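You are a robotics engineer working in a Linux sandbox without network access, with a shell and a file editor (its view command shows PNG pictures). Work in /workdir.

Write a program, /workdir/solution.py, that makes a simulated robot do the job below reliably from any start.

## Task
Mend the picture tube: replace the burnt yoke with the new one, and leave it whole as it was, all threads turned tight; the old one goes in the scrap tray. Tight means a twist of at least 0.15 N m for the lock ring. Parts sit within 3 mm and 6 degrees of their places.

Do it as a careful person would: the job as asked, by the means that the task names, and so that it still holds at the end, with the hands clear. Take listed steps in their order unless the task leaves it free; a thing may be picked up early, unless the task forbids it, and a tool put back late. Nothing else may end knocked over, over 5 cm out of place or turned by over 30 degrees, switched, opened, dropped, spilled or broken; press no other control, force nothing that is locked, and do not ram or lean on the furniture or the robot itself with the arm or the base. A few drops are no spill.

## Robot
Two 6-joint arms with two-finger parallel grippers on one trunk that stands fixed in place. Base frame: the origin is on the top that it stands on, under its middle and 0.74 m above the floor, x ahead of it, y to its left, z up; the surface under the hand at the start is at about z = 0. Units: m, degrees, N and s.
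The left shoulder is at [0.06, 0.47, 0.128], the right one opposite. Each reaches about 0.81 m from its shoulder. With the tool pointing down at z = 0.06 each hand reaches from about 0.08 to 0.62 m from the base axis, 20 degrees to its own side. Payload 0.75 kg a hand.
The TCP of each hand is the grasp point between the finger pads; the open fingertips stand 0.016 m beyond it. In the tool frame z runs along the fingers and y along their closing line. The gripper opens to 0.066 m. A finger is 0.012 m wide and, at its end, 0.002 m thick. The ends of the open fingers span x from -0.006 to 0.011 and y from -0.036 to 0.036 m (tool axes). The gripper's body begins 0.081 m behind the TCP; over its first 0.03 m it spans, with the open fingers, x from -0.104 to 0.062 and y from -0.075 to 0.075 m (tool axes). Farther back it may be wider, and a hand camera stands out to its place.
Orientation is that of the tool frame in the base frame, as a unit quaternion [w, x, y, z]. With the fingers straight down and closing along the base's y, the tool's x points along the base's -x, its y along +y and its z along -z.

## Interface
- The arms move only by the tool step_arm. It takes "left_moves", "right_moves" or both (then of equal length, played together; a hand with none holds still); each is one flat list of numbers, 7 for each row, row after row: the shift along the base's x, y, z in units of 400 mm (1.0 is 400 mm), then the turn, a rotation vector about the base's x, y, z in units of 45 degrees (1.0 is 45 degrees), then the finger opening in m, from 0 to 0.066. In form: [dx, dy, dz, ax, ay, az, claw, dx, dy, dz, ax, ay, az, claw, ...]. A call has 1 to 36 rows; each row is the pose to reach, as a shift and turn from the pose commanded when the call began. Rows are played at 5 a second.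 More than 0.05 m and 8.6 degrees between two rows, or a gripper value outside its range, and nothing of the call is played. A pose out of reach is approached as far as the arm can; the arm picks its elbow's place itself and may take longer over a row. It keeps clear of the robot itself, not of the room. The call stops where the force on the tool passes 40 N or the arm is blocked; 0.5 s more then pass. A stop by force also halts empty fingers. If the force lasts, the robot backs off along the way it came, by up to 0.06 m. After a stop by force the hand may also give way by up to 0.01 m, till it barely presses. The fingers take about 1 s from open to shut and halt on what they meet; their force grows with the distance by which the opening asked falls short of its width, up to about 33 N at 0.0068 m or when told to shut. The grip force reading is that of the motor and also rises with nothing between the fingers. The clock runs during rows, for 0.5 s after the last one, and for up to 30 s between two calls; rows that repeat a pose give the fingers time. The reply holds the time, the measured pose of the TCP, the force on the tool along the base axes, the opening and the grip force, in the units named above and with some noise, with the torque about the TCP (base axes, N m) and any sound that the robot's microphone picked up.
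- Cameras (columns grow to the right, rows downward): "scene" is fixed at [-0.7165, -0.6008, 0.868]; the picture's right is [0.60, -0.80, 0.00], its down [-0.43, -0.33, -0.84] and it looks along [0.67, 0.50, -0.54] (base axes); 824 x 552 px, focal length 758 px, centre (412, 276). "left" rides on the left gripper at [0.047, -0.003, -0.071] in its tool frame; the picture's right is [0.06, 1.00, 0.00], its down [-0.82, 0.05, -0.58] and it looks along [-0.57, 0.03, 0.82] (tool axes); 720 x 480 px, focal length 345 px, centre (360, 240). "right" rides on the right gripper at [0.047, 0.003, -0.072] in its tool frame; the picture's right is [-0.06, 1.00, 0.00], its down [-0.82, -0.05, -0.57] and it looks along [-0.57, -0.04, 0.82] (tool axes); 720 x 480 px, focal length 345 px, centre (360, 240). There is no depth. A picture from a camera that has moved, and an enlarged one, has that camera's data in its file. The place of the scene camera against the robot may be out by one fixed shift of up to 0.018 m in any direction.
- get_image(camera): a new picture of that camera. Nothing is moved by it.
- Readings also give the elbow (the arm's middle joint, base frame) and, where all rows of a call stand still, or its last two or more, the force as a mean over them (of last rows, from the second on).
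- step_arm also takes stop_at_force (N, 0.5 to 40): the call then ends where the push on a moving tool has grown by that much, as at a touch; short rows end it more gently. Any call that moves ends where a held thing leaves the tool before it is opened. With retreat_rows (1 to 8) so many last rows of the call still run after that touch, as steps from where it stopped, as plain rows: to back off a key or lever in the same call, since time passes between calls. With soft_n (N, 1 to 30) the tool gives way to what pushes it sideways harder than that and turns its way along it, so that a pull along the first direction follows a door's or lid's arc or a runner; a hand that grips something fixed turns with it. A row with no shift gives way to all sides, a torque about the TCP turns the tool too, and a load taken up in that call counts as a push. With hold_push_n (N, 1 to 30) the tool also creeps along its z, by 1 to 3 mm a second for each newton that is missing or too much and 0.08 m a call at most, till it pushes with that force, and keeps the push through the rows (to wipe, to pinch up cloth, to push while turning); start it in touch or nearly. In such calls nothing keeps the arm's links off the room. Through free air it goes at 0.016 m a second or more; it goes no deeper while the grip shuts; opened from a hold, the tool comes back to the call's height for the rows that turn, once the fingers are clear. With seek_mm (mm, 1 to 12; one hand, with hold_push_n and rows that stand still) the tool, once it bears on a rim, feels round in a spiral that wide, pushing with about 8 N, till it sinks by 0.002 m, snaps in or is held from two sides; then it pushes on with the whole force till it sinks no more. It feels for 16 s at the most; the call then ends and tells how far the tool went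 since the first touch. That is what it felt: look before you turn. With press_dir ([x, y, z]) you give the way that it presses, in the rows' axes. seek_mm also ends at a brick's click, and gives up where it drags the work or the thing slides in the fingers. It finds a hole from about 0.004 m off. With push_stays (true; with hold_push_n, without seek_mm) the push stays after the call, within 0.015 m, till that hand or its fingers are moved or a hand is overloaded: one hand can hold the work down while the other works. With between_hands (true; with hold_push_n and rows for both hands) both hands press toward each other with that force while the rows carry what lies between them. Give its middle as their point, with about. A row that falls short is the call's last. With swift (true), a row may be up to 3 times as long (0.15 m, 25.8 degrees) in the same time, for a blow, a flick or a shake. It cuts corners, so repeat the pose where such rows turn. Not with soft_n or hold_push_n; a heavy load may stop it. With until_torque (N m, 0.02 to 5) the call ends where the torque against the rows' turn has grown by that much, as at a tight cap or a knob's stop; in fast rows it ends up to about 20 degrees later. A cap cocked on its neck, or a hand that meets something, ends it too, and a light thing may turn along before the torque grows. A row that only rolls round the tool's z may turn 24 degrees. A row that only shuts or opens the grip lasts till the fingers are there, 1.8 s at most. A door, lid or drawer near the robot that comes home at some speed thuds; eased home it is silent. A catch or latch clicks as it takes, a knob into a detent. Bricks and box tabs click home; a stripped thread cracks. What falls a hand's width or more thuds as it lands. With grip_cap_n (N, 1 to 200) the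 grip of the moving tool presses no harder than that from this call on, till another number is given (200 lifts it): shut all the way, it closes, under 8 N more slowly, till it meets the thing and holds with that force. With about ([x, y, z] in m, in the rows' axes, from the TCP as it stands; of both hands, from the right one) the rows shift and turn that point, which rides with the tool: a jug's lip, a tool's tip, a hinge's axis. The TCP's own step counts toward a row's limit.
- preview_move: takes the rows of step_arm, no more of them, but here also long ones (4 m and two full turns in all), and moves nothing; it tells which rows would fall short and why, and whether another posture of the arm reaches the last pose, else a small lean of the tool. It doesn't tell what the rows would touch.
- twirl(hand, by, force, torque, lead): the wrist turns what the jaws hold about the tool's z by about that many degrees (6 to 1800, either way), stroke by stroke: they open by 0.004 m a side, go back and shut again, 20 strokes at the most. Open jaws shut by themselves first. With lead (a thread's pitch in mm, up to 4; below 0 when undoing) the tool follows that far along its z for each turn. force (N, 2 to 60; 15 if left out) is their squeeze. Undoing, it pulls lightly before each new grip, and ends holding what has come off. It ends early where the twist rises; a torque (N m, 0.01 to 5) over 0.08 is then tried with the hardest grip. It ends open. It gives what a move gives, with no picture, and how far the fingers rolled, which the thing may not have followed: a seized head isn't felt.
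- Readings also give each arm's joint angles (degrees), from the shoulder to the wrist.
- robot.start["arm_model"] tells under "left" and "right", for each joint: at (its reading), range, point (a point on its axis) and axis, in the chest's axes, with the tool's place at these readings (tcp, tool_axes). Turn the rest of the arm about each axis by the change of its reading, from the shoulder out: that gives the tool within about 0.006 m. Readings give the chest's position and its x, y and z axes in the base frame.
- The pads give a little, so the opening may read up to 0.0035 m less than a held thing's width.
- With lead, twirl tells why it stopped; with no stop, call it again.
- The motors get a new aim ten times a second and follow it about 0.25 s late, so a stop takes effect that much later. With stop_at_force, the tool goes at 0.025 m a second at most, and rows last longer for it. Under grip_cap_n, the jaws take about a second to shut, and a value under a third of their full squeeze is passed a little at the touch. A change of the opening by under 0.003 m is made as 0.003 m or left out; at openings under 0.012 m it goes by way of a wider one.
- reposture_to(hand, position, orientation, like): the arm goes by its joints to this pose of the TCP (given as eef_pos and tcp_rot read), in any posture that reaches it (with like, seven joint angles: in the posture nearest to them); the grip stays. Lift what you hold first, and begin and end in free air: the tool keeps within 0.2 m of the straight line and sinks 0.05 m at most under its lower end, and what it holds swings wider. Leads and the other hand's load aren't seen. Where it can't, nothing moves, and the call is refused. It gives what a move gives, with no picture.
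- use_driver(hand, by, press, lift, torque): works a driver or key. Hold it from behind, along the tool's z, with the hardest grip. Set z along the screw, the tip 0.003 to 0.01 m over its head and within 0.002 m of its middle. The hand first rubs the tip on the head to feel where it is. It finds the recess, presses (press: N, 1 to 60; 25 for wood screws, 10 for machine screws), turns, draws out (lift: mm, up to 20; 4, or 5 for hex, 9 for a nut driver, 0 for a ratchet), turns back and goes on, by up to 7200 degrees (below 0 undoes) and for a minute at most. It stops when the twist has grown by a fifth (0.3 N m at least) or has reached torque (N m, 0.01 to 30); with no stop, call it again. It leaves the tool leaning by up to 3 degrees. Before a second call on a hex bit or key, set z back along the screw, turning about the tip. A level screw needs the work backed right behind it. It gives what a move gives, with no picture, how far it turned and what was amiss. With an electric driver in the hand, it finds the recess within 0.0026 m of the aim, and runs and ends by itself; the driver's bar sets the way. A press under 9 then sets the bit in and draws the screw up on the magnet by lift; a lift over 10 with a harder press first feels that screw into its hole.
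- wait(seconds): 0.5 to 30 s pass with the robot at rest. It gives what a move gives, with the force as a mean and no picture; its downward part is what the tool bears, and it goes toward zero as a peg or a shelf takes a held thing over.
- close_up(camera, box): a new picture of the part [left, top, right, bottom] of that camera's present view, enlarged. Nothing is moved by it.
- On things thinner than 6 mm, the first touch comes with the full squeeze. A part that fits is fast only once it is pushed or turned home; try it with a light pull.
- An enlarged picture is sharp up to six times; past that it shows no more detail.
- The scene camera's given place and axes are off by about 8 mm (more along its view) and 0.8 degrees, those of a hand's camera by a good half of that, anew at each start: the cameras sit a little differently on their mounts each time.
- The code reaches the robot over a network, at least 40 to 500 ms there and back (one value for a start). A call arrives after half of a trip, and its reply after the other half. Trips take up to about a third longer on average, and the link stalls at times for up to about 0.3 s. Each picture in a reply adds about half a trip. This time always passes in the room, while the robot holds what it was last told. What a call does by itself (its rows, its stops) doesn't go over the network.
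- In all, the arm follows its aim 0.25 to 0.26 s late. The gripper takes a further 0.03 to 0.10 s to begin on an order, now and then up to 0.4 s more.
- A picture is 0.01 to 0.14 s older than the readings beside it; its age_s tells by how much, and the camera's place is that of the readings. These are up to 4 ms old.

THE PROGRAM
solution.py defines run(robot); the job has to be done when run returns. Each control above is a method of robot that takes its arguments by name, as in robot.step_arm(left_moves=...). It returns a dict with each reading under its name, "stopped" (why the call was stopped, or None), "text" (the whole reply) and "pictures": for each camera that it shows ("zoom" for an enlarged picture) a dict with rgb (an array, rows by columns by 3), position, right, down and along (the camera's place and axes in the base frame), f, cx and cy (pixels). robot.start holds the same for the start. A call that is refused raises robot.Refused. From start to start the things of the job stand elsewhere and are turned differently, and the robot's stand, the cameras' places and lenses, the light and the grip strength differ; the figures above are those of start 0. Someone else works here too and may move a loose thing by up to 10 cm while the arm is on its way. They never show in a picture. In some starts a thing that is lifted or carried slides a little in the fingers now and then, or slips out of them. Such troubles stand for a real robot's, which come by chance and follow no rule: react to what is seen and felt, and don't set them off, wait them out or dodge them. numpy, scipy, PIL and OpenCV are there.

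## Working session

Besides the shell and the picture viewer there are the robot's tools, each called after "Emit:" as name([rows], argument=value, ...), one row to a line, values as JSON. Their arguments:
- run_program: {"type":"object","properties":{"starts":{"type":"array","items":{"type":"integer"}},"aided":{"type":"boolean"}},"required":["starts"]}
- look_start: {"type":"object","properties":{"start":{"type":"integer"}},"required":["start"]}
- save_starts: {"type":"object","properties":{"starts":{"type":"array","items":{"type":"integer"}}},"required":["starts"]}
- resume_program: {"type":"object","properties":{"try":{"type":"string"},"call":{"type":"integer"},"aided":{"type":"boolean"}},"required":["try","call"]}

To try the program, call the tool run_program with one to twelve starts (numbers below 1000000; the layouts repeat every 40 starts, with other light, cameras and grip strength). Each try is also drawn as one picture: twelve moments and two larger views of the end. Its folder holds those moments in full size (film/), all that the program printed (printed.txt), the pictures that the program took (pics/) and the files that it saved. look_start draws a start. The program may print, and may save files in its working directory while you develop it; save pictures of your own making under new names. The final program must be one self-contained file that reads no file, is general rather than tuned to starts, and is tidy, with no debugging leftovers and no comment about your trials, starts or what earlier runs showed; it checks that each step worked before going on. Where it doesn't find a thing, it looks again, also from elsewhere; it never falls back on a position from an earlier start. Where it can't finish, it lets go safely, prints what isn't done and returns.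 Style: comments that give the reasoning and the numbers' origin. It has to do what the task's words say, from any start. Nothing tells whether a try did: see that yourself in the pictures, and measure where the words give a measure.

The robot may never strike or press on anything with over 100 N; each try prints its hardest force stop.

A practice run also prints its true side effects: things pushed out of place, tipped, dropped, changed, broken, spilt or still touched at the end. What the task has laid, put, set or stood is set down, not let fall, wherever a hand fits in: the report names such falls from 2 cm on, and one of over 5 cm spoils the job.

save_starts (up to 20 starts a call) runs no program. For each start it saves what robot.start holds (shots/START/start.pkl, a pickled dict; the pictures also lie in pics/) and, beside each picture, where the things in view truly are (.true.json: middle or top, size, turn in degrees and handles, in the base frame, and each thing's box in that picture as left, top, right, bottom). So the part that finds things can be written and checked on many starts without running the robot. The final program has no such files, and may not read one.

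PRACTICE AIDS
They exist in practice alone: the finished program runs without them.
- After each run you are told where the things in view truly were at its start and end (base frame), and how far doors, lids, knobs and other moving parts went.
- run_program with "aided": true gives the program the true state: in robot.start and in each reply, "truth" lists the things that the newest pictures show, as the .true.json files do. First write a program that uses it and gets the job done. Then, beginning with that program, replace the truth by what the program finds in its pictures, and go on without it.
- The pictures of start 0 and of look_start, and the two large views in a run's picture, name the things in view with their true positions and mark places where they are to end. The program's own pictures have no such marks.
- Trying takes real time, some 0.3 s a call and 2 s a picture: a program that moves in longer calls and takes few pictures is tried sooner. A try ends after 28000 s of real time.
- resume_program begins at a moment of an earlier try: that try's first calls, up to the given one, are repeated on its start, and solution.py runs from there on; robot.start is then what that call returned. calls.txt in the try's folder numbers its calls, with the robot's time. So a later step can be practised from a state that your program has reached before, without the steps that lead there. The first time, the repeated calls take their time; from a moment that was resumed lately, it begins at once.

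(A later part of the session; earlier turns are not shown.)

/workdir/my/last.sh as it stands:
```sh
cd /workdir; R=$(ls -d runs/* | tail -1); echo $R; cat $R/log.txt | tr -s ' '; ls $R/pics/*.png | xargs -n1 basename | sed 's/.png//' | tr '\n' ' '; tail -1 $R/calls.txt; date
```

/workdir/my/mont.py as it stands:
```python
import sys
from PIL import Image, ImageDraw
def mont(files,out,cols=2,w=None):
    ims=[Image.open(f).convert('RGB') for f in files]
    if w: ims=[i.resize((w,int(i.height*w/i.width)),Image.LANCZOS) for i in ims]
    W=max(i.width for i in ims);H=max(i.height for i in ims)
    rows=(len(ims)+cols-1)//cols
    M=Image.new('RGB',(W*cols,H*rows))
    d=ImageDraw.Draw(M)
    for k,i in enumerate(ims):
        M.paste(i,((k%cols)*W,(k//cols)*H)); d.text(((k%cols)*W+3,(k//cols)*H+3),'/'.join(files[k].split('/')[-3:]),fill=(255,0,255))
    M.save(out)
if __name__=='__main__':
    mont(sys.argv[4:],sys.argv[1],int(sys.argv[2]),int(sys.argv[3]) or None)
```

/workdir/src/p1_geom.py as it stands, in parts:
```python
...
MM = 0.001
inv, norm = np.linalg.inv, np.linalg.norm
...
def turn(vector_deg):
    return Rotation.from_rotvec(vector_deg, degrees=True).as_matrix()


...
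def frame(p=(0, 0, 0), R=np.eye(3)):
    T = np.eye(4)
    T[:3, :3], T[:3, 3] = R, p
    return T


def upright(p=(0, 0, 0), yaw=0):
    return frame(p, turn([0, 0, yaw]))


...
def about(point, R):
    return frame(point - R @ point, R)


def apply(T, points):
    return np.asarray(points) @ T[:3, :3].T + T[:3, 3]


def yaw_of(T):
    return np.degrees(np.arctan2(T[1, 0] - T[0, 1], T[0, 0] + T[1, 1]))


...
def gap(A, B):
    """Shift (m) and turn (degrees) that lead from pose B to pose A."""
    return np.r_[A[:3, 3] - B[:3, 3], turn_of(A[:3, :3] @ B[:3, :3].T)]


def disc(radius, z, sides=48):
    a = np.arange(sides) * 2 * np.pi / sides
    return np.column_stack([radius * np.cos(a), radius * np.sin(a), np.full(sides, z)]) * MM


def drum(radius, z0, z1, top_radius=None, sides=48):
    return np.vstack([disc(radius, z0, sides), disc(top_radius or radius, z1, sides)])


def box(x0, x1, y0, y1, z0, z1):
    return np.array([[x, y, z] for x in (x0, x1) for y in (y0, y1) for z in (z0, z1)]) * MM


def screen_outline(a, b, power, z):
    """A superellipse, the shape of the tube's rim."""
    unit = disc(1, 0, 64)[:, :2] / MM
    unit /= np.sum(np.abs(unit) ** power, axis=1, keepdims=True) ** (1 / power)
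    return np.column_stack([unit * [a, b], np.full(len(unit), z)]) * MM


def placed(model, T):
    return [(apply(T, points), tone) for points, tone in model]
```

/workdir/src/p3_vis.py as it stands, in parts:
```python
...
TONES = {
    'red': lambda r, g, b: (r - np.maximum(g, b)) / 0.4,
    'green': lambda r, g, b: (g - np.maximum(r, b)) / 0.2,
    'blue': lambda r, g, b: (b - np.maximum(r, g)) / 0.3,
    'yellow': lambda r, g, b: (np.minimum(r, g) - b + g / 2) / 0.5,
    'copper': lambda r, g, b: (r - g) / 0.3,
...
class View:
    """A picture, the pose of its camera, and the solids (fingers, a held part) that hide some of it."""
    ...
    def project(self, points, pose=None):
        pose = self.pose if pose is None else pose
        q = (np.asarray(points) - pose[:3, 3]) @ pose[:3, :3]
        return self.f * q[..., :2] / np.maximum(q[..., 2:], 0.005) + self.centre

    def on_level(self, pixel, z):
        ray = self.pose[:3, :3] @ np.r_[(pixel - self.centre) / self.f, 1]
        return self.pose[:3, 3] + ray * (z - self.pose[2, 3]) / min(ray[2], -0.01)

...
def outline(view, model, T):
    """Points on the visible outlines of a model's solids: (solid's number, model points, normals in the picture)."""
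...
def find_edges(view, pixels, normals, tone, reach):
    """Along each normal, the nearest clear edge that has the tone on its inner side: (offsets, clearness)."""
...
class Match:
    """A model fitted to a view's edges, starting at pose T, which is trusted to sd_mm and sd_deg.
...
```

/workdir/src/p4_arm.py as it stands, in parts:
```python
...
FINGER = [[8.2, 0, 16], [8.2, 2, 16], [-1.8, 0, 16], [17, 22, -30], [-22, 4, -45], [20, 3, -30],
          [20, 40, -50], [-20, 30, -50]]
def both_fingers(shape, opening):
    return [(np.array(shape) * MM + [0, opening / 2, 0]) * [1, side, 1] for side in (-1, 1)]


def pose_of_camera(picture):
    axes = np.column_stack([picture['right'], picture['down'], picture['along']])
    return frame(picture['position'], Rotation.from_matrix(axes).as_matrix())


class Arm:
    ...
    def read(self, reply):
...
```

```bash
bash /workdir/my/last.sh
```

```text
runs/016_start4
[3] repost [ 0.1 -1.2 4.7 0.9 -0.3 -0.2]
[4] spin [ 0.3 0.1 -1.1 0.1 0. 0.3] [-0.14 0.04 0.03] aim-tcp [-0.2 -1.3 5.8 0.9 -0.3 -0.5]
[5] spin [ 0.4 -0.1 -1.6 0. 0.1 -0. ] [-0.13 0.08 0.02] aim-tcp [-0.3 -1.1 6.3 0.9 -0.3 -0.2]
[6] spin [ 0.5 -0. -1.8 -0. 0. 0.1] [-0.14 0.02 0. ] aim-tcp [-0.4 -1.2 6.5 1. -0.3 -0.4]
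[7] spin [ 0.4 -0. -1.9 -0. 0.1 0.1] [-0.03 -0.02 -0.01] aim-tcp [-0.3 -1.2 6.6 1. -0.4 -0.3]
[8] spin [ 0.3 0.2 -2. 0. 0.2 -0. ] [-0.18 0.04 0.03] aim-tcp [-0.2 -1.4 6.7 0.9 -0.5 -0.2]
[9] None
[11] spin [ 0.4 -0. 1.8 0.4 -0.1 0.1] [0.07 0.04 0.03] aim-tcp [-1. -2.7 13.9 2.2 -0.6 -0.3]
[12] spin [ 0.4 -0. 2.3 0.6 -0.1 0.1] [ 0.15 -0.11 0.01] aim-tcp [-1. -2.7 13.4 2. -0.6 -0.3]
[13] spin [ 0.4 -0.3 2.6 0.5 -0.2 0.3] [0.02 0. 0.01] aim-tcp [-1. -2.4 13.1 2. -0.5 -0.5]
[14] spin [-0.1 -0.2 3. 0.6 -0.2 -0.2] [-0.02 -0.06 0.02] aim-tcp [-0.5 -2.5 12.7 2. -0.6 -0. ]
[15] spin [-0. -0.1 3.3 0.5 0. 0.1] [ 0. -0.03 0.05] aim-tcp [-0.6 -2.6 12.4 2. -0.7 -0.3]
[17] 0 want [ 0.08 0.15 -0.81 -0.2 1.46 -0.37] did [ 0.11 0.02 -0.63 -0.46 1.01 -0.24] lag [-0.01 -0.14 -0.8 0.12 0.34 -0.37] [-0.9 -0.5 0.1 -0.3 0.4 0.1]
[18] 0 want [-0.03 0.13 -0.19 0.26 0.45 -0.14] did [-0.06 0.07 -0.11 0.19 0.22 -0.46] lag [ 0.03 -0.08 -0.87 -0.02 0.57 -0.04] [-0.6 -0.3 0. -0.2 0.1 -0.3]
[19] creep [-0.01 0.01 -0.03 0. 0.02 -0.01]
[20] 0 want [ 0.05 0.05 -0.05 0.08 0.21 0.34] did [-0.02 0.01 -0.02 0.04 0.11 0.4 ] lag [ 0.06 -0.04 -0.91 0.01 0.67 0.29] [-0.6 0. -0.1 -0.1 0.1 0.1]
[21] 0 want [ 0.07 0.04 -0.03 0.04 0.1 -0.06] did [ 0.08 0.05 -0.04 -0.03 0.25 0.08] lag [ 0.05 -0.04 -0.9 0.08 0.53 -0.17] [-0. 0.5 0. 0.2 0. 0.1]
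[23] 1 want [ 0.02 -0.01 0.38 0.02 -0.12 0.09] did [ 0.03 -0.16 0.28 -0.06 -0.22 0.43] lag [ 0.07 -1.76 0.21 0.11 -0.22 0.05] [-0.3 -0.2 -1.6 -0.3 0.2 0.3]
[24] 1 want [-0. 0.15 0.11 0.08 0.09 -0.34] did [-0.04 0.15 0.37 0.25 0.13 -0.26] lag [ 0.11 -0.04 -0.05 -0.14 0.37 -0.25] [ 0.6 0.8 1.3 0.2 -0.3 0.1]
[25] creep [ 0.03 0.05 0.03 -0.04 0.07 0.02]
[26] 1 want [ 0.01 -0.05 -0.29 -0.13 -0.11 -0.1 ] did [-0.01 0.03 -0.48 0.02 0.04 -0.25] lag [ 0.11 -1.99 -0.33 -0.04 -0.37 -0.09] [ 0.3 -0.3 -0.5 -0. -0.2 -0.1]
[27] 1 want [ 0.03 -0.08 0.19 -0.16 -0.15 0.16] did [ 0.03 -0.33 0.24 -0.07 -0.27 0.02] lag [ 0.1 -1.75 -0.09 -0.12 -0.25 0.18] [ 0.4 0.2 -1.4 -0.3 0. -0.1]
[29] 2 want [-0.16 -0.02 -0.04 0.15 0.11 -0.54] did [-0.08 -0.05 0.01 -0.21 0.15 -0.59] lag [-0.39 -1.74 -0.38 0.22 0.34 -0.58] [-0.6 0.5 0.1 0.2 0.3 -0.1]
[30] 2 want [-0.08 0.03 -0.05 0.36 -0.03 0.05] did [-0.18 -0.17 0.04 0.15 -0.07 0.16] lag [-0.3 -1.54 -0.47 0.42 0.37 0.07] [-1.1 0.9 -0.8 -0.1 0.2 0.2]
[31] creep [-0.05 -0.02 -0.04 0.05 0.16 0.03]
[32] 2 want [ 0.15 0.22 -0.05 0.15 -0.12 -0.15] did [ 0.17 0.03 -0.02 0.31 -0.42 -0.53] lag [ 0.05 0.14 -0.49 0.27 0.16 -0.2 ] [ 0.5 -0.8 -1. -0.5 -0. -0.4]
[33] 2 want [-0.03 0.18 -0.03 -0.15 0.31 0.38] did [-0.01 0.48 0.03 -0.05 0.4 0.31] lag [ 0.03 -0.16 -0.55 -0.07 0.24 0.14] [ 0.4 -0.3 2.3 0.4 -0.2 -0.1]
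[35] 3 want [ 0.07 0.02 -0.27 0.07 -0.32 -0.01] did [ 0.12 0.07 -0.28 0.03 -0.2 0.29] lag [ 0.06 -0.19 -0.75 0.31 -0.28 -0.16] [ 0.3 0.2 0.3 0.2 -0. 0.2]
[36] 3 want [-0.05 -0.05 0.01 0.04 -0.12 -0.3 ] did [-0.14 -0.07 0.03 0.13 -0.43 -0.13] lag [-0.21 -1.75 -0.76 0.22 0.03 -0.37] [-0.5 -0.9 -0. -0.3 0. 0.2]
[37] creep [-0.03 0.02 -0.13 -0.06 0. -0.03]
[38] 3 want [ 0.11 -0.01 0.11 -0.03 0.31 -0.14] did [ 0.06 -0.12 0.25 0.21 0.02 -0.33] lag [ 0.11 -1.66 -0.27 0.04 0.53 -0.18] [ 0.4 -0.5 -0. -0.3 -0.2 -0.2]
[39] 3 want [ 0.05 0.11 -0.14 -0.24 0.29 0.19] did [ 0.15 0.09 -0.22 -0.29 0.55 0.05] lag [ 0.02 -0.12 -0.67 0.05 0.27 0.28] [ 0.7 0.5 -0.5 0.2 -0. -0.2]
[41] 4 want [ 0.13 -0.05 0.25 -0.32 -0.26 0.21] did [ 0.07 -0.13 0.37 -0.13 -0.43 0.47] lag [ 0.21 -1.73 -0.14 -0.14 -0.05 0.22] [ 0.2 -0.2 0.2 -0.2 -0.1 0.3]
[42] 4 want [ 0.06 0.07 -0.12 -0.19 0.18 -0.26] did [ 0.12 -0.01 0.02 -0.16 -0.04 -0.05] lag [ 0.15 -0.03 -0.81 -0.18 0.48 -0.39] [ 0.4 -0.3 0.2 -0.2 0. 0.1]
[43] creep [ 0.01 -0.03 0.05 -0. -0.03 0.01]
[44] 4 want [-0.07 0.11 -0.19 -0.03 0.24 -0.22] did [-0.06 0.35 -0.49 -0.13 0.78 -0.24] lag [-0.22 -0.26 -0.51 -0.08 -0.06 -0.37] [-0.2 0.5 -0. 0.5 -0. -0. ]
[45] 4 want [-0.01 -0.23 0.3 0.1 -0.54 0.02] did [-0.1 -0.12 0.23 0.03 -0.68 -0.1 ] lag [-0.12 -1.84 -0.07 -0.03 0.08 -0.26] [-1.1 -0.7 0.4 -0.1 0.1 -0. ]
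[47] 5 want [ 0.07 0.05 -0.32 0.11 0.24 0.22] did [ 0.16 -0.02 -0.2 0.04 -0.03 0.16] lag [ 0.06 -0.15 -0.95 0.15 0.45 0.29] [ 0.2 -0.5 0.2 -0.2 0.1 -0.1]
[48] 5 want [-0.09 0.07 -0.12 0.07 0.27 0.06] did [-0.07 0.11 -0.36 -0.04 0.51 0.18] lag [-0.18 -0.18 -0.71 0.26 0.2 0.17] [-0.2 0.1 -1. 0.1 0.1 0.1]
[49] creep [-0.06 -0.06 0.04 0.07 -0.12 -0.06]
[50] 5 want [ 0.04 0.03 0.2 0.03 -0.12 -0.06] did [ 0.03 -0.04 0.45 -0.07 -0.27 0.03] lag [-0.11 -0.05 -0.32 0.29 0.23 -0.24] [-0.3 0.5 0.9 0.1 0.1 0.1]
[51] 5 want [ 0.01 0.06 -0.25 0.11 0.15 -0.09] did [-0.03 0.31 -0.56 0.07 0.47 -0.03] lag [-0.06 -0.43 -0.39 0.3 -0.12 -0.3 ] [-0.5 -0.2 -0. 0.3 -0. 0.1]
000_left 000_right 000_scene 51 76.5 s step_arm
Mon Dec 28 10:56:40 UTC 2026
```

View /workdir/my/a.png

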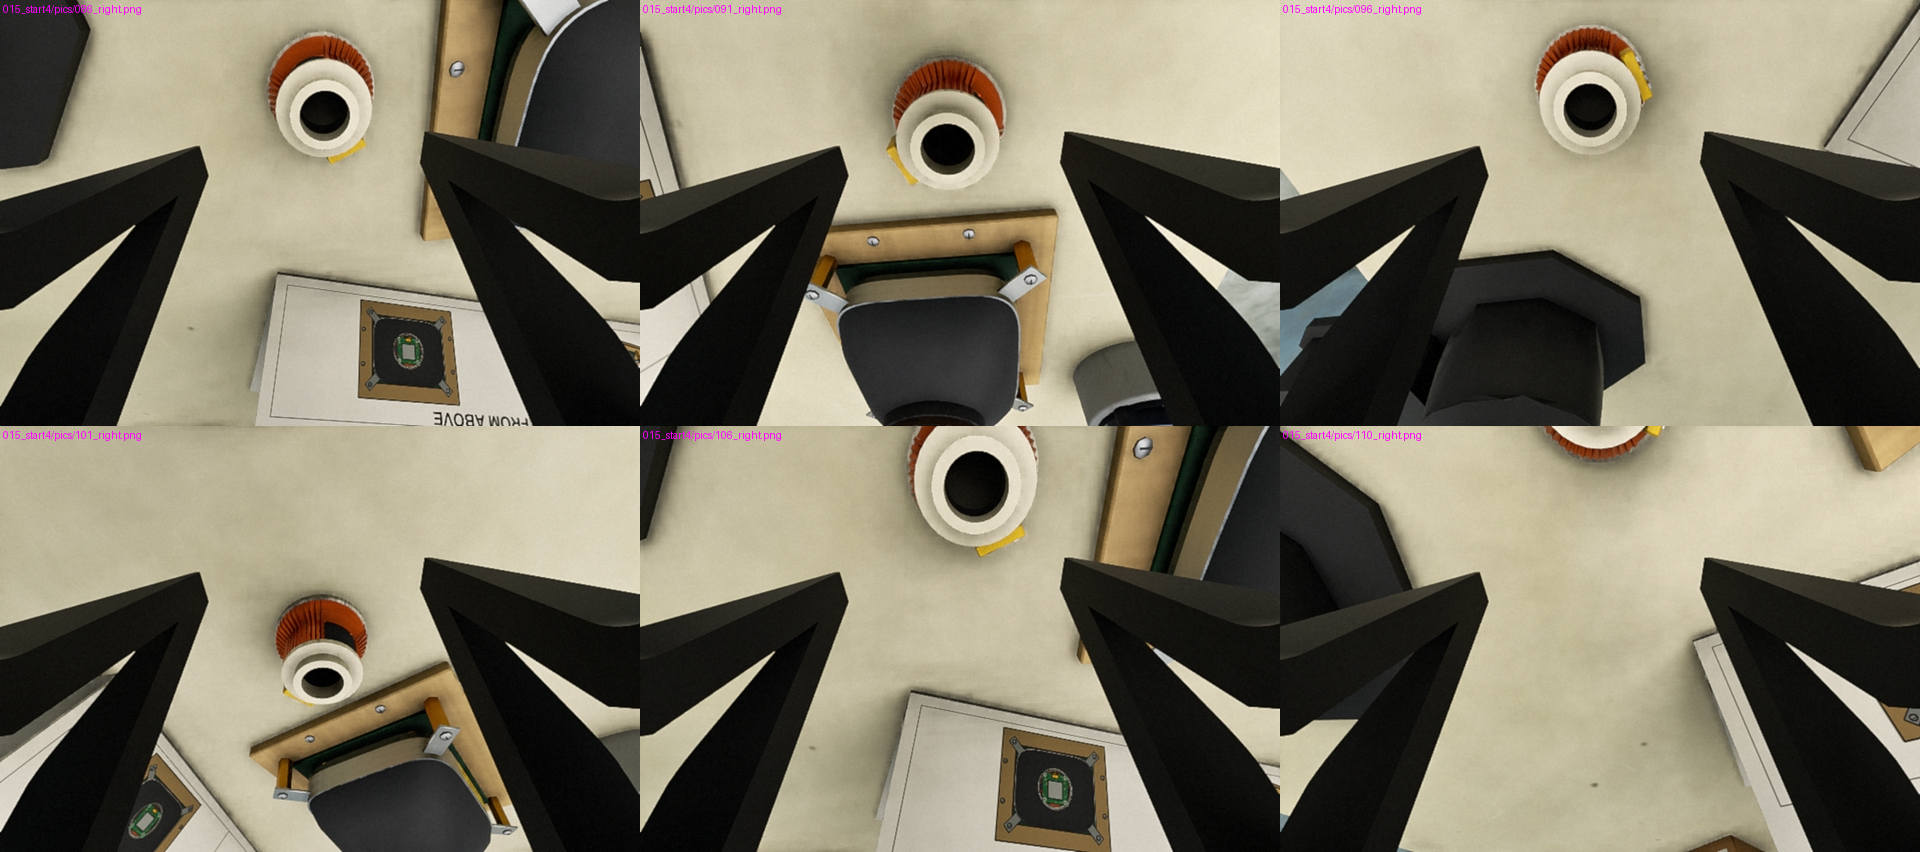

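```bash
cd /workdir && cat > my/nb.py <<'E'
import pickle,glob,os,sys,time
exec(open('/workdir/src/p1_geom.py').read()); exec(open('/workdir/src/p3_vis.py').read()); exec(open('/workdir/src/p4_arm.py').read())
np.set_printoptions(precision=2,suppress=True,linewidth=220)
def load(run):
    L=pickle.load(open(run+'/L.pkl','rb')); F=[f for f in sorted(glob.glob(run+'/pics/*.png'),key=lambda f:int(os.path.basename(f).split('_')[0])) if f.endswith(('left.png','right.png')) and not os.path.basename(f).startswith('000')]
    assert len(F)>=len(L),(len(F),len(L))
    for l,f in zip(L,F):
        l['file']=f
    return L
def view_of(l):
    raw=cv2.imread(l['file'])[...,::-1]; v=View(dict(rgb=raw,f=l['f'],cx=360,cy=240),l['pose'],l['cover']); v.raw=raw; return v
def oldview(l):
    v=View(l['pic'],pose_of_camera(l['pic'])@l.get('shift',np.eye(4))); v.raw=l['pic']['rgb']
    if 'T' in l: v.cover=[apply(l['T'],f) for f in both_fingers(FINGER,l['w'])]
    return v
def truth(l,name):
    t=[t for t in l['truth'] or [] if t['name']==name]
    return upright([*t[0]['centre'][:2],t[0]['foot_top_z'][0]],t[0]['yaw']) if t else None
def draw(v,model,T,pad=12,W=600,H=450,focus=None):
    p=v.project(np.vstack([x[0] for x in placed(focus or model,T)])); lo=np.clip(p.min(0)-pad,0,v.size-2).astype(int); hi=np.clip(p.max(0)+pad,lo+2,v.size).astype(int)
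    s=min(W/(hi[0]-lo[0]),H/(hi[1]-lo[1]),6)
    im=cv2.resize(np.ascontiguousarray(v.raw[lo[1]:hi[1],lo[0]:hi[0]]),None,fx=s,fy=s,interpolation=cv2.INTER_CUBIC)
    for k,P,N in outline(v,model,T):
        at=v.project(apply(T,P)); off,c=find_edges(v,at,N,model[k][1],2.5*(v.f/345)**.7)
        for (x,y),g in zip((at-lo+.5)*s-.5,(np.abs(off)<1.5*(v.f/345)**.7)&(c>.3)): cv2.circle(im,(int(x*8),int(y*8)),9,(0,255,255) if g else (255,0,255),-1,cv2.LINE_AA,3)
    c=np.zeros((H,W,3),np.uint8); im=im[:H,:W]; c[:im.shape[0],:im.shape[1]]=im; return c
def tile(ims,out,cols=3):
    ims=list(ims)
    while len(ims)%cols: ims.append(np.zeros_like(ims[0]))
    cv2.imwrite(out,np.vstack([np.hstack(ims[i:i+cols]) for i in range(0,len(ims),cols)])[...,::-1])
def bundle(items,D,free,iters=2,reach=3):
    """items: dict(view,model,T,sd=(mm,deg))"""
    for it in range(iters):
        obs=[]
        for I in items:
            v=I['view']; m=I['model'](D); O=[]; T=I['T']
            for k,(pts,tone) in enumerate(m): pass
            for k,P,N in outline(v,m,T):
                at=v.project(apply(T,P)); off,c=find_edges(v,at,N,m[k][1],reach*(v.f/345)**.7); g=c>.33
                if not g.any(): continue
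                # express P as a blend of the two hull points it lies between
                V=m[k][0]; h=cv2.convexHull(v.project(apply(T,V)).astype(np.float32),returnPoints=False)[:,0]; b=np.roll(h,-1); d=V[b]-V[h]
                t=np.clip(np.einsum('ijk,jk->ij',P[:,None]-V[h],d)/(np.sum(d*d,1)+1e-18),0,1); e=np.argmin(norm(V[h]+t[...,None]*d-P[:,None],axis=2),1)
                O.append((k,h[e][g],b[e][g],t[np.arange(len(e)),e][g],(at+N*off[:,None])[g],N[g]))
            obs.append(O)
        x0=np.array([D[k] for k in free],float); nf=len(free)
        def pose(I,y): T=I['T']; return frame(T[:3,3]+y[:3]*MM,turn(y[3:])@T[:3,:3])
        def res(z):
            d={**D,**dict(zip(free,z))}; R=[]
            for I,O,y in zip(items,obs,z[nf:].reshape(-1,6)):
                m=I['model'](d); T=pose(I,y)
                R+=[np.sum((I['view'].project(apply(T,m[k][0][a]+(m[k][0][b]-m[k][0][a])*t[:,None]))-E)*N,1)/(I['view'].f/345)**.5 for k,a,b,t,E,N in O]
                R.append(mm(gap(T,I.setdefault('T0',I['T'])))/np.r_[np.broadcast_to(I['sd'][0],3),np.broadcast_to(I['sd'][1],3)])
            return np.concatenate(R+[(z[:nf]-x0)/3])
        f=least_squares(res,np.r_[x0,np.zeros(6*len(items))],loss='cauchy',f_scale=0.8,max_nfev=12)
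        D={**D,**dict(zip(free,f.x))}; se=np.sqrt(np.diag(inv(f.jac.T@f.jac)))*.5
        for I,y in zip(items,f.x[nf:].reshape(-1,6)): I['T']=pose(I,y)
    print('med %.2f'%np.median(np.abs(f.fun)),', '.join('%s=%.2f(%.2f)'%(k,D[k],s) for k,s in zip(free,se)))
    return D
def mm(g): return np.r_[g[:3]*1e3,g[3:]]
def up(m,z): return [(p+[0,0,z*MM],t) for p,t in m]
E
cat > my/f1.py <<'E'
exec(open('/workdir/my/nb.py').read())
D=dict(r0=26.5,z0=2,r1=16,z1=33,fr=21,f0=35.5,f1=38,cr=15.5,top=44,br=11,tx=10,t0=-25.4,t1=-20.7,tz0=20,tz1=35.5)
def model(d): return [(drum(d['r0'],d['z0'],d['z1'],d['r1']),'copper'),(box(-d['tx'],d['tx'],d['t0'],d['t1'],d['tz0'],d['tz1']),'yellow'),(drum(d['fr'],d['f0'],d['f1']),'any'),(drum(d['cr'],d['f1'],d['top']),'any'),(disc(d['br'],d['top']),'dark')]
L=[l for l in load('runs/015_start4') if l['tag']=='yoke'][:5]; items=[]
for l in L:
    v=view_of(l); T=truth(l,'new yoke'); m=Match(v,model(D),T,(5,5,1),(.3,.3,3),(12,8,5,3)); print(m.share,m.hits,m.tried,mm(gap(m.pose,T)))
    items.append(dict(view=v,model=model,T=upright([*m.pose[:2,3],0],yaw_of(m.pose)),sd=((3,3,.3),(.2,.2,3))))
for l in pickle.load(open('runs/006_start0/L.pkl','rb')):
    pass
D=bundle(items,D,[k for k in D if k not in('top','tz0','r1','z1','z0')],3)
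for I,l in zip(items,L): print(mm(gap(I['T'],truth(l,'new yoke'))))
tile([draw(I['view'],model(D),I['T']) for I in items],'my/a.png')
E
python3 my/f1.py; ls runs/00[2-9]*/pics/*zoom.png runs/01[0-3]*/pics/*zoom.png | tr '\n' ' '
```

```text
0.31666666666666665 [ 3  0 33 34  6] [32 28 60 60 60] [ 0.74  0.66  0.09 -0.    0.01  0.1 ]
0.2620967741935484 [ 4  0 24 30  7] [35 31 62 60 60] [ 0.34 -0.23  0.02  0.    0.    0.18]
0.2979591836734694 [ 1 18 33 16  5] [24 41 60 60 60] [ 1.36  1.35  0.13  0.01 -0.01 -1.46]
0.2706422018348624 [ 4  0 15 26 14] [35 21 42 60 60] [ 0.96 -0.31 -0.05  0.01  0.    0.06]
0.3059360730593607 [ 0  0 35 28  4] [10 31 58 60 60] [0.9  0.55 0.2  0.   0.   0.15]
med 1.26 r0=25.22(0.13), fr=20.94(0.05), f0=37.65(0.28), f1=38.20(0.19), cr=15.56(0.03), br=12.12(0.05), tx=13.79(0.20), t0=-26.68(0.11), t1=-22.81(0.14), tz1=36.82(0.27)
[0.63 0.74 0.09 0.09 0.02 2.6 ]
[ 0.24 -0.49  1.95  0.07  0.02  0.61]
[ 1.37 -0.39 -5.42  0.02 -0.08 -0.51]
[ 0.5   0.58 -0.05  1.   -0.04  0.01]
[ 1.22  0.54 -0.07  0.    0.01  1.62]
runs/005_start24/pics/001_zoom.png runs/005_start24/pics/002_zoom.png runs/005_start24/pics/003_zoom.png runs/005_start24/pics/004_zoom.png runs/005_start24/pics/005_zoom.png runs/005_start24/pics/006_zoom.png runs/005_start24/pics/007_zoom.png runs/005_start24/pics/008_zoom.png runs/005_start24/pics/009_zoom.png runs/007_start0/pics/006_zoom.png runs/007_start0/pics/009_zoom.png runs/007_start0/pics/013_zoom.png runs/007_start0/pics/016_zoom.png runs/007_start0/pics/021_zoom.png runs/007_start0/pics/024_zoom.png runs/007_start0/pics/026_zoom.png runs/007_start0/pics/029_zoom.png runs/007_start0/pics/031_zoom.png runs/007_start0/pics/039_zoom.png runs/007_start0/pics/040_zoom.png runs/009_start0/pics/020_zoom.png runs/009_start0/pics/032_zoom.png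 runs/009_start0/pics/036_zoom.png runs/010_start0/pics/060_zoom.png runs/010_start0/pics/064_zoom.png runs/010_start0/pics/081_zoom.png runs/010_start0/pics/099_zoom.png runs/011_start0/pics/101_zoom.png runs/011_start0/pics/119_zoom.png runs/012_start0/pics/102_zoom.png runs/012_start0/pics/170_zoom.png runs/013_start0/pics/172_zoom.png runs/013_start0/pics/183_zoom.png 
```

View /workdir/my/a.png

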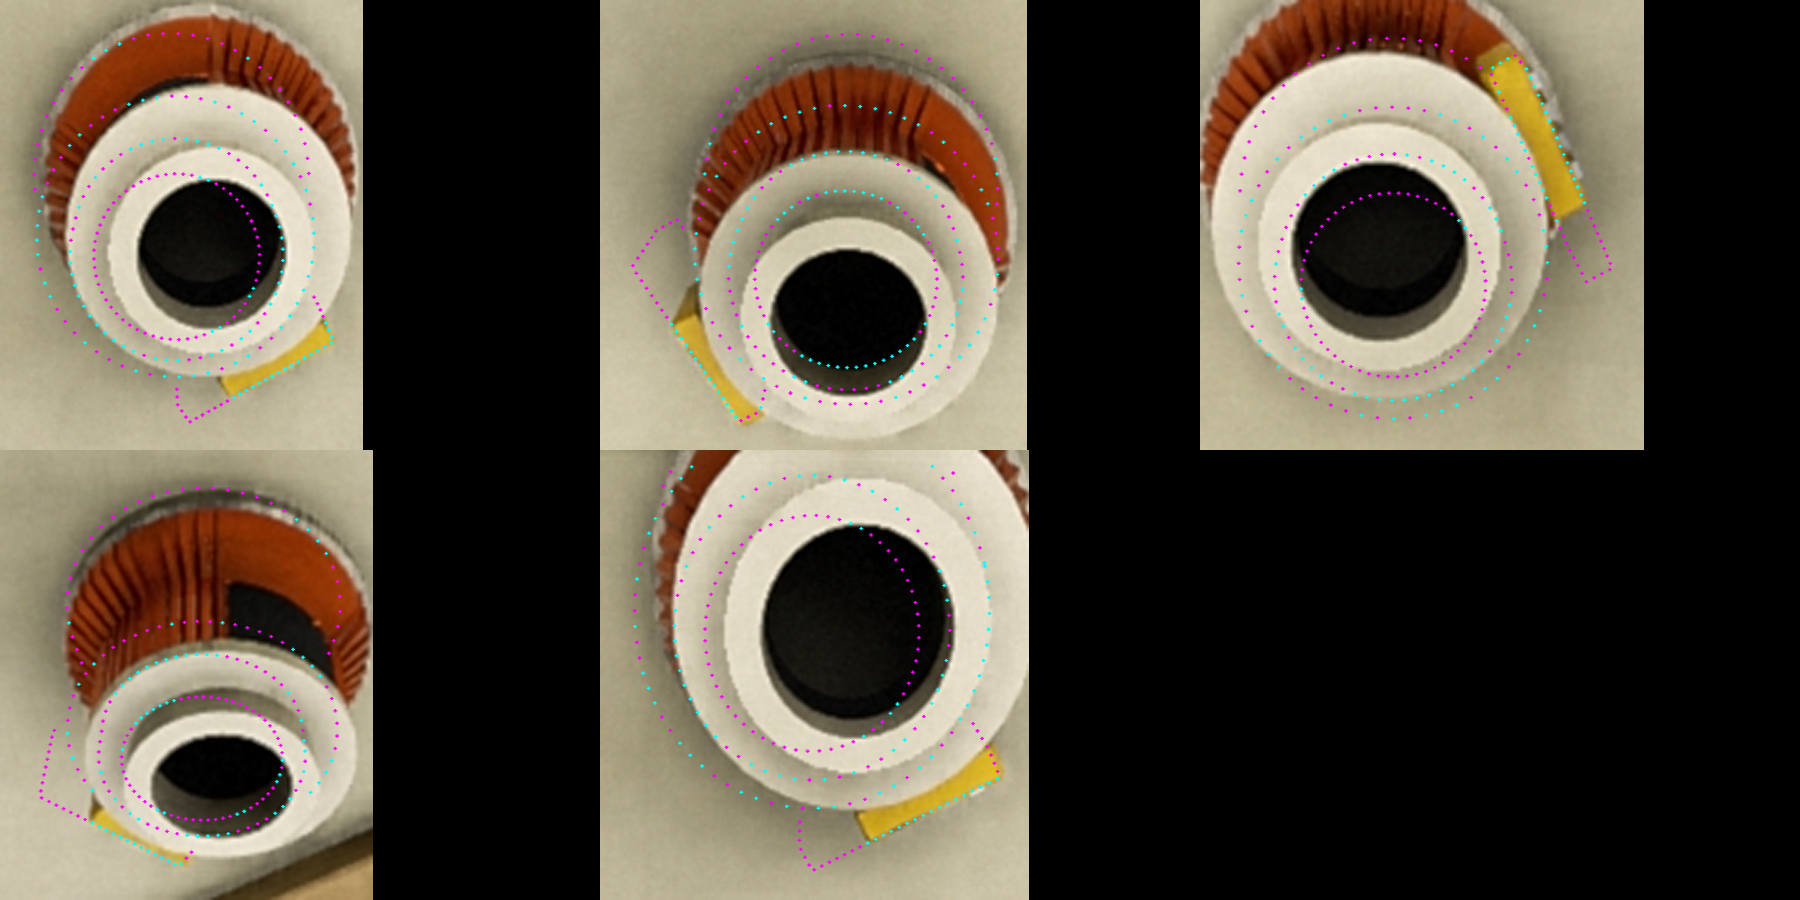

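```bash
cd /workdir && cat > my/f1.py <<'E'
exec(open('/workdir/my/nb.py').read())
D=dict(r0=26,z0=3,r1=16,z1=33,fr=21,f0=35.5,f1=38,cr=15.5,top=44,br=11,tx=10,t0=-25.4,t1=-20.7,tz0=20,tz1=35.5)
def model(d): return [(drum(d['r0'],d['z0'],d['z1'],d['r1']),'copper'),(box(-d['tx'],d['tx'],d['t0'],d['t1'],d['tz0'],d['tz1']),'yellow'),(drum(d['fr'],d['f0'],d['f1']),'light'),(disc(d['cr'],d['top']),'light2'),(disc(d['br'],d['top']),'dark')]
TONES['light2']=lambda r,g,b:(r+g+b)/3/.1
L=[l for l in load('runs/015_start4') if l['tag']=='yoke'][:5]; items=[]
for l in L:
    v=view_of(l); T=truth(l,'new yoke'); M=model(D); M[2]=(M[2][0],None); M[3]=(M[3][0],None); m=Match(v,M,T,(5,5,1),(.3,.3,3),(25,16,12,8,5,3)); print(m.share,m.hits,m.tried,mm(gap(m.pose,T)))
    items.append(dict(view=v,model=model,T=upright([*m.pose[:2,3],0],yaw_of(m.pose)),sd=((3,3,1),(.3,.3,3))))
D=bundle(items,D,[k for k in D if k not in('top','tz0','r1','z1')],3)
for I,l in zip(items,L): print(mm(gap(I['T'],truth(l,'new yoke'))))
tile([draw(I['view'],model(D),I['T']) for I in items],'my/a.png')
E
python3 my/f1.py; python3 my/mont.py my/b.png 3 500 runs/005_start24/pics/00{1,2,3,4,5,6}_zoom.png runs/009_start0/pics/03{2,6}_zoom.png runs/012_start0/pics/170_zoom.png
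```

```text
0.75 [ 2 28  0  0 60] [32 28  0  0 60] [ 0.89  5.72 -0.78 -0.04  0.08  1.23]
0.7258064516129032 [ 1 29  0  0 60] [33 31  0  0 60] [ 0.47  6.55 -0.86 -0.06  0.06  1.23]
0.7983870967741935 [ 2 37  0  0 60] [23 41  0  0 60] [ 0.17  5.37 -0.87  0.    0.02  1.29]
0.8288288288288288 [21 12  0  0 59] [35 16  0  0 60] [ 0.37  5.31  0.45 -0.06  0.03  0.26]
0.9292929292929293 [ 1 31  0  0 60] [ 8 31  0  0 60] [ 1.17  5.69 -0.83 -0.04  0.08  1.42]
med 0.12 r0=27.61(0.07), z0=5.01(0.23), fr=21.54(0.05), f0=35.15(0.15), f1=37.91(0.10), cr=15.01(0.03), br=10.84(0.03), tx=9.81(0.05), t0=-25.23(0.07), t1=-20.36(0.16), tz1=34.91(0.16)
[ 0.89  5.82  0.11  0.08 -0.27  1.19]
[ 0.81  6.38 -0.24  0.04 -0.36  1.71]
[ 0.23  5.5  -0.29 -0.09  0.03  0.86]
[ 0.75  5.87  0.28  0.   -0.07  1.38]
[ 1.04  5.68  0.25 -0.01  0.04  1.6 ]
```

View /workdir/my/a.png

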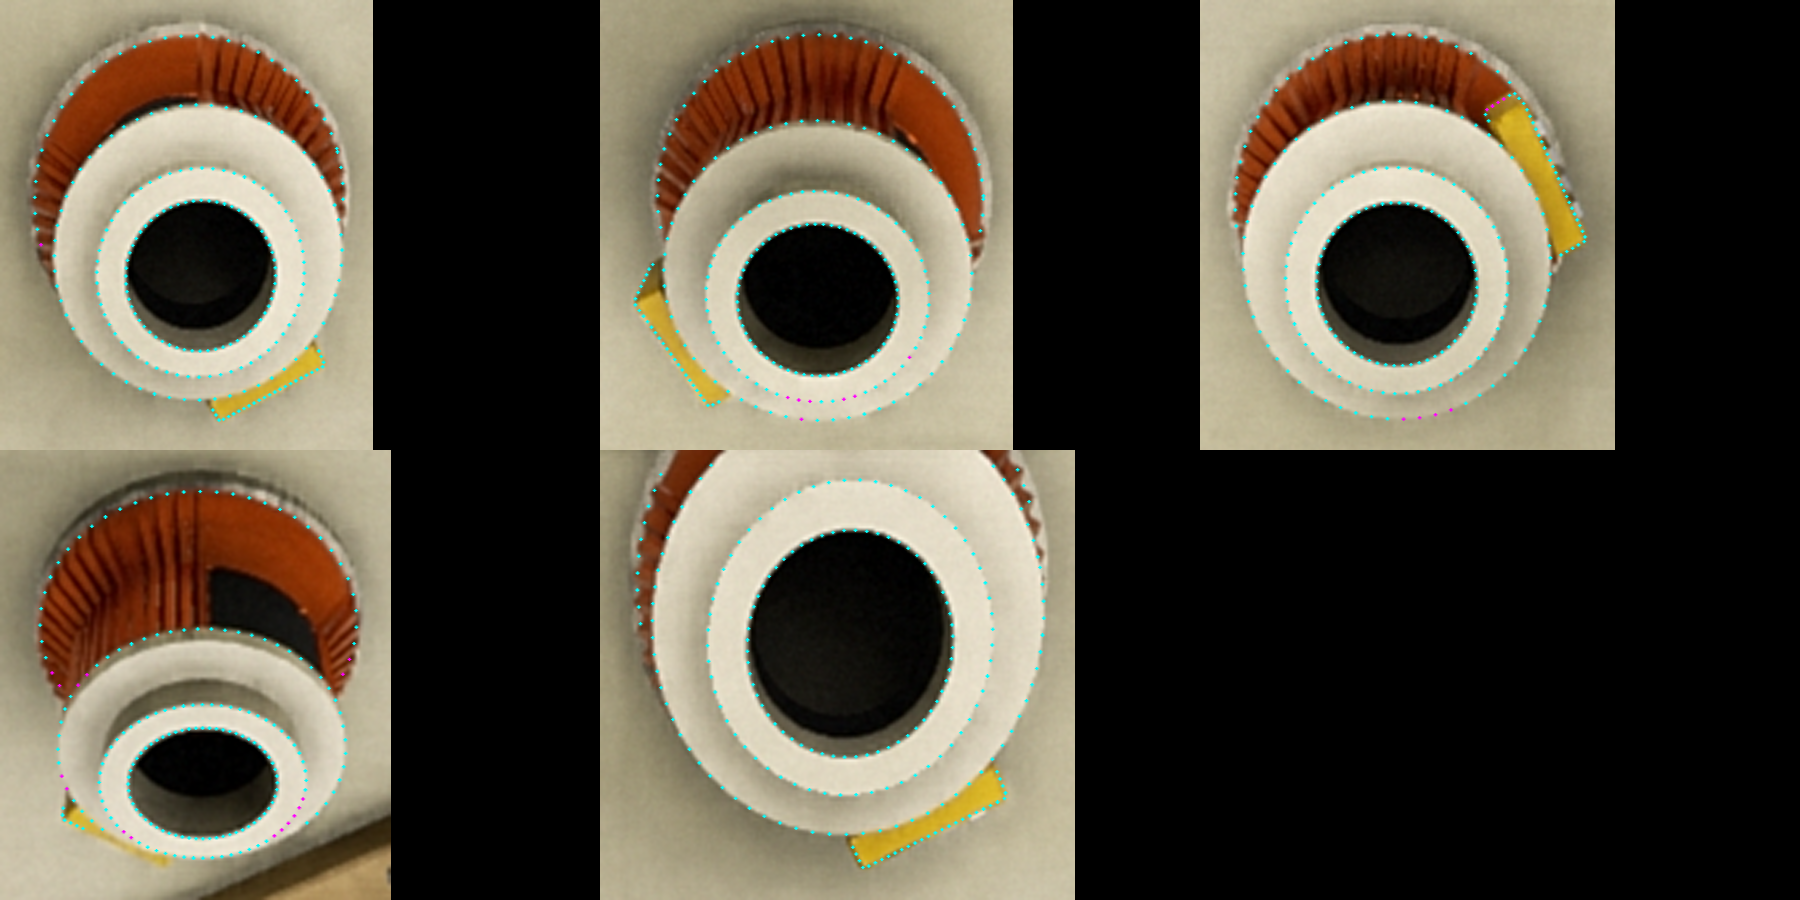

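View /workdir/my/b.png

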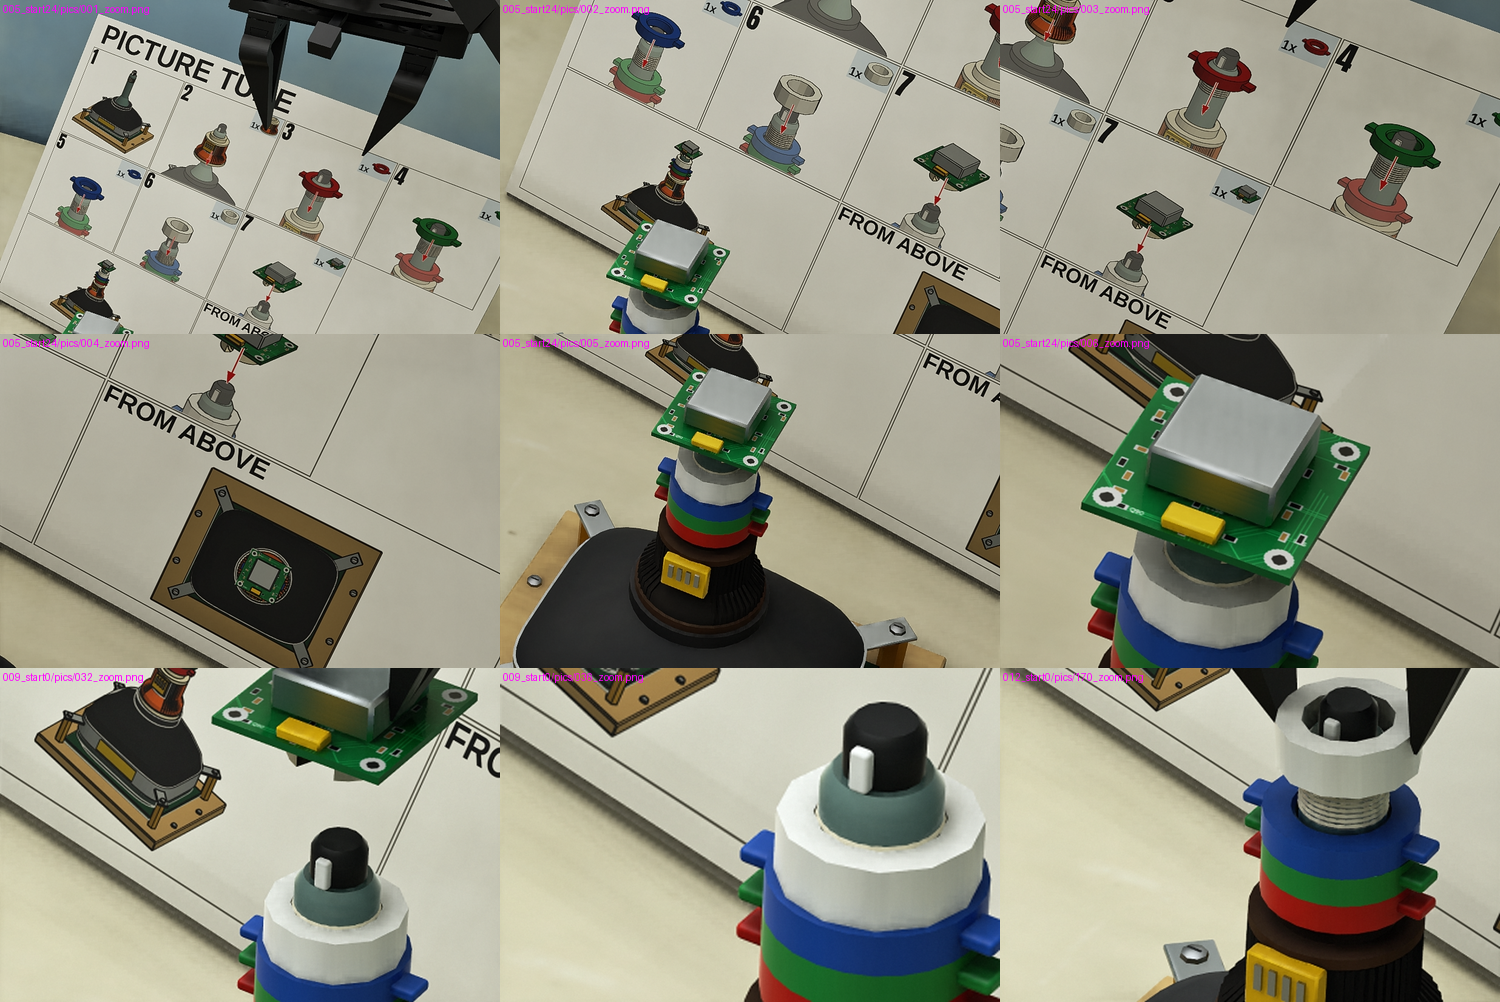

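```bash
cd /workdir && cat > my/f2.py <<'E'
exec(open('/workdir/my/nb.py').read())
STAND=[(box(-100,100,-85.2,85.2,0,10),'wood')]+[(apply(upright([sx*.075,sy*.061,0],45*sx*sy),box(-12,12,-7,7,10,40)),None) for sx in (-1,1) for sy in (-1,1)]+[(np.vstack([screen_outline(71.25,56.2,5.26,42),disc(30,85)]),'dark')]
D=dict(rr=18.5,tl=25,tw=3.5,t0=2.8,t1=5.2,lr=17.6,ph=0,nr=10,n1=170,n2=174,nt=8,pr=6.5,p1=184,p2=185.5,pt=5.3,kw=1.5,k0=-8.5,k1=182)
def model(d):
    m=STAND+[(drum(28,85,89),None),(drum(21.5,85,123),None),(box(-9.8,9.8,-25.2,-20.4,105,120),'yellow')]
    for z,c in ((129,'red'),(137,'green'),(145,'blue')):
        m+=[(box(17,d['tl'],-d['tw'],d['tw'],z+d['t0'],z+d['t1']),c),(box(-d['tl'],-17,-d['tw'],d['tw'],z+d['t0'],z+d['t1']),c),(drum(d['rr'],z,z+8),c)]
    m+=[(apply(upright(yaw=d['ph']),drum(d['lr'],153,165,sides=12)),'light'),(np.vstack([drum(d['nr'],165,d['n1']),disc(d['nt'],d['n2'])]),'dark')]
    m+=[(np.vstack([drum(d['pr'],174,d['p1']),disc(d['pt'],d['p2'])]),'dark2'),(box(-d['kw'],d['kw'],d['k0'],-6,174,d['k1']),'light2')]
    return m
TONES['dark2']=TONES['dark'];TONES['light2']=TONES['light']
items=[]; T0=upright([.17,-.1,0],-90)
for run,idx in (('010',None),('009',None)):
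    for i,l in enumerate(pickle.load(open(f'runs/{run}_start0/L.pkl','rb'))):
        v=oldview(l); print(run,i,l['tag'],l['side'],round(v.f))
        if (run,i) not in [('010',3),('010',4),('010',5),('010',6),('009',99)] and not (run=='009' and l['side']=='scene' and v.f>3000 and i>=6): continue
        if l['side']=='scene':
            top=apply(T0,[0,0,.16]); best=None
            T=frame(v.on_level(v.centre,.16)-top)@T0 
            m=max((Match(v,model(D),frame(v.pose[:3,:3]@[x,y,0])@T,10,.5,(60,40,25,15,8,5),pivot=top) for x in (-.02,-.01,0,.01,.02) for y in (-.02,-.01,0,.01,.02)),key=lambda m:m.hits.sum()); sd=(10,.5)
        else:
            p=l['T'][:3,3]; T=about(p,turn([-.55,-1.4,-2.9]))@T0; k=v.f/345
            m=Match(v,model(D),T,4,1,np.array((12,8,5,3))*k**.8,pivot=p); sd=(5,1)
        print('   ',m.share); items.append(dict(view=v,model=model,T=m.pose,sd=sd))
D=bundle(items,D,list(D),3)
tile([draw(I['view'],model(D),I['T'],focus=model(D)[9:]) for I in items],'my/a.png')
E
time python3 my/f2.py
```

```text
010 0 board on table right 345
010 1 neck right 345
010 2 neckz right 1274
010 3 neck right 345
    0.9612244897959183
010 4 neckz right 986
    0.5710491367861886
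010 5 neck right 345
    0.9157427937915743
010 6 shut right 345
    0.8428874734607219
010 7  scene 8542
010 8 turned right 345
010 9 turned right 345
010 10 turned right 345
010 11 turned right 345
010 12 tw right 345
010 13  scene 8542
009 0 cal right 345
009 1 tube right 345
009 2 tube right 345
009 3 shut right 345
009 4  scene 8331
009 5 pulled right 345
009 6  scene 8331
    0.0
009 7  scene 12133
    0.0
009 8 down right 345
med 0.23 rr=18.88(0.02), tl=24.81(0.02), tw=3.59(0.05), t0=2.41(0.12), t1=5.48(0.10), lr=17.51(0.01), ph=0.03(0.20), nr=10.43(0.03), n1=169.57(0.14), n2=174.00(1.50), nt=8.00(1.50), pr=6.84(0.02), p1=181.73(0.07), p2=184.58(1.50), pt=4.20(1.50), kw=1.79(0.02), k0=-8.50(0.03), k1=180.62(0.07)
real	0m11.345s
user	0m13.271s
sys	0m0.292s
```

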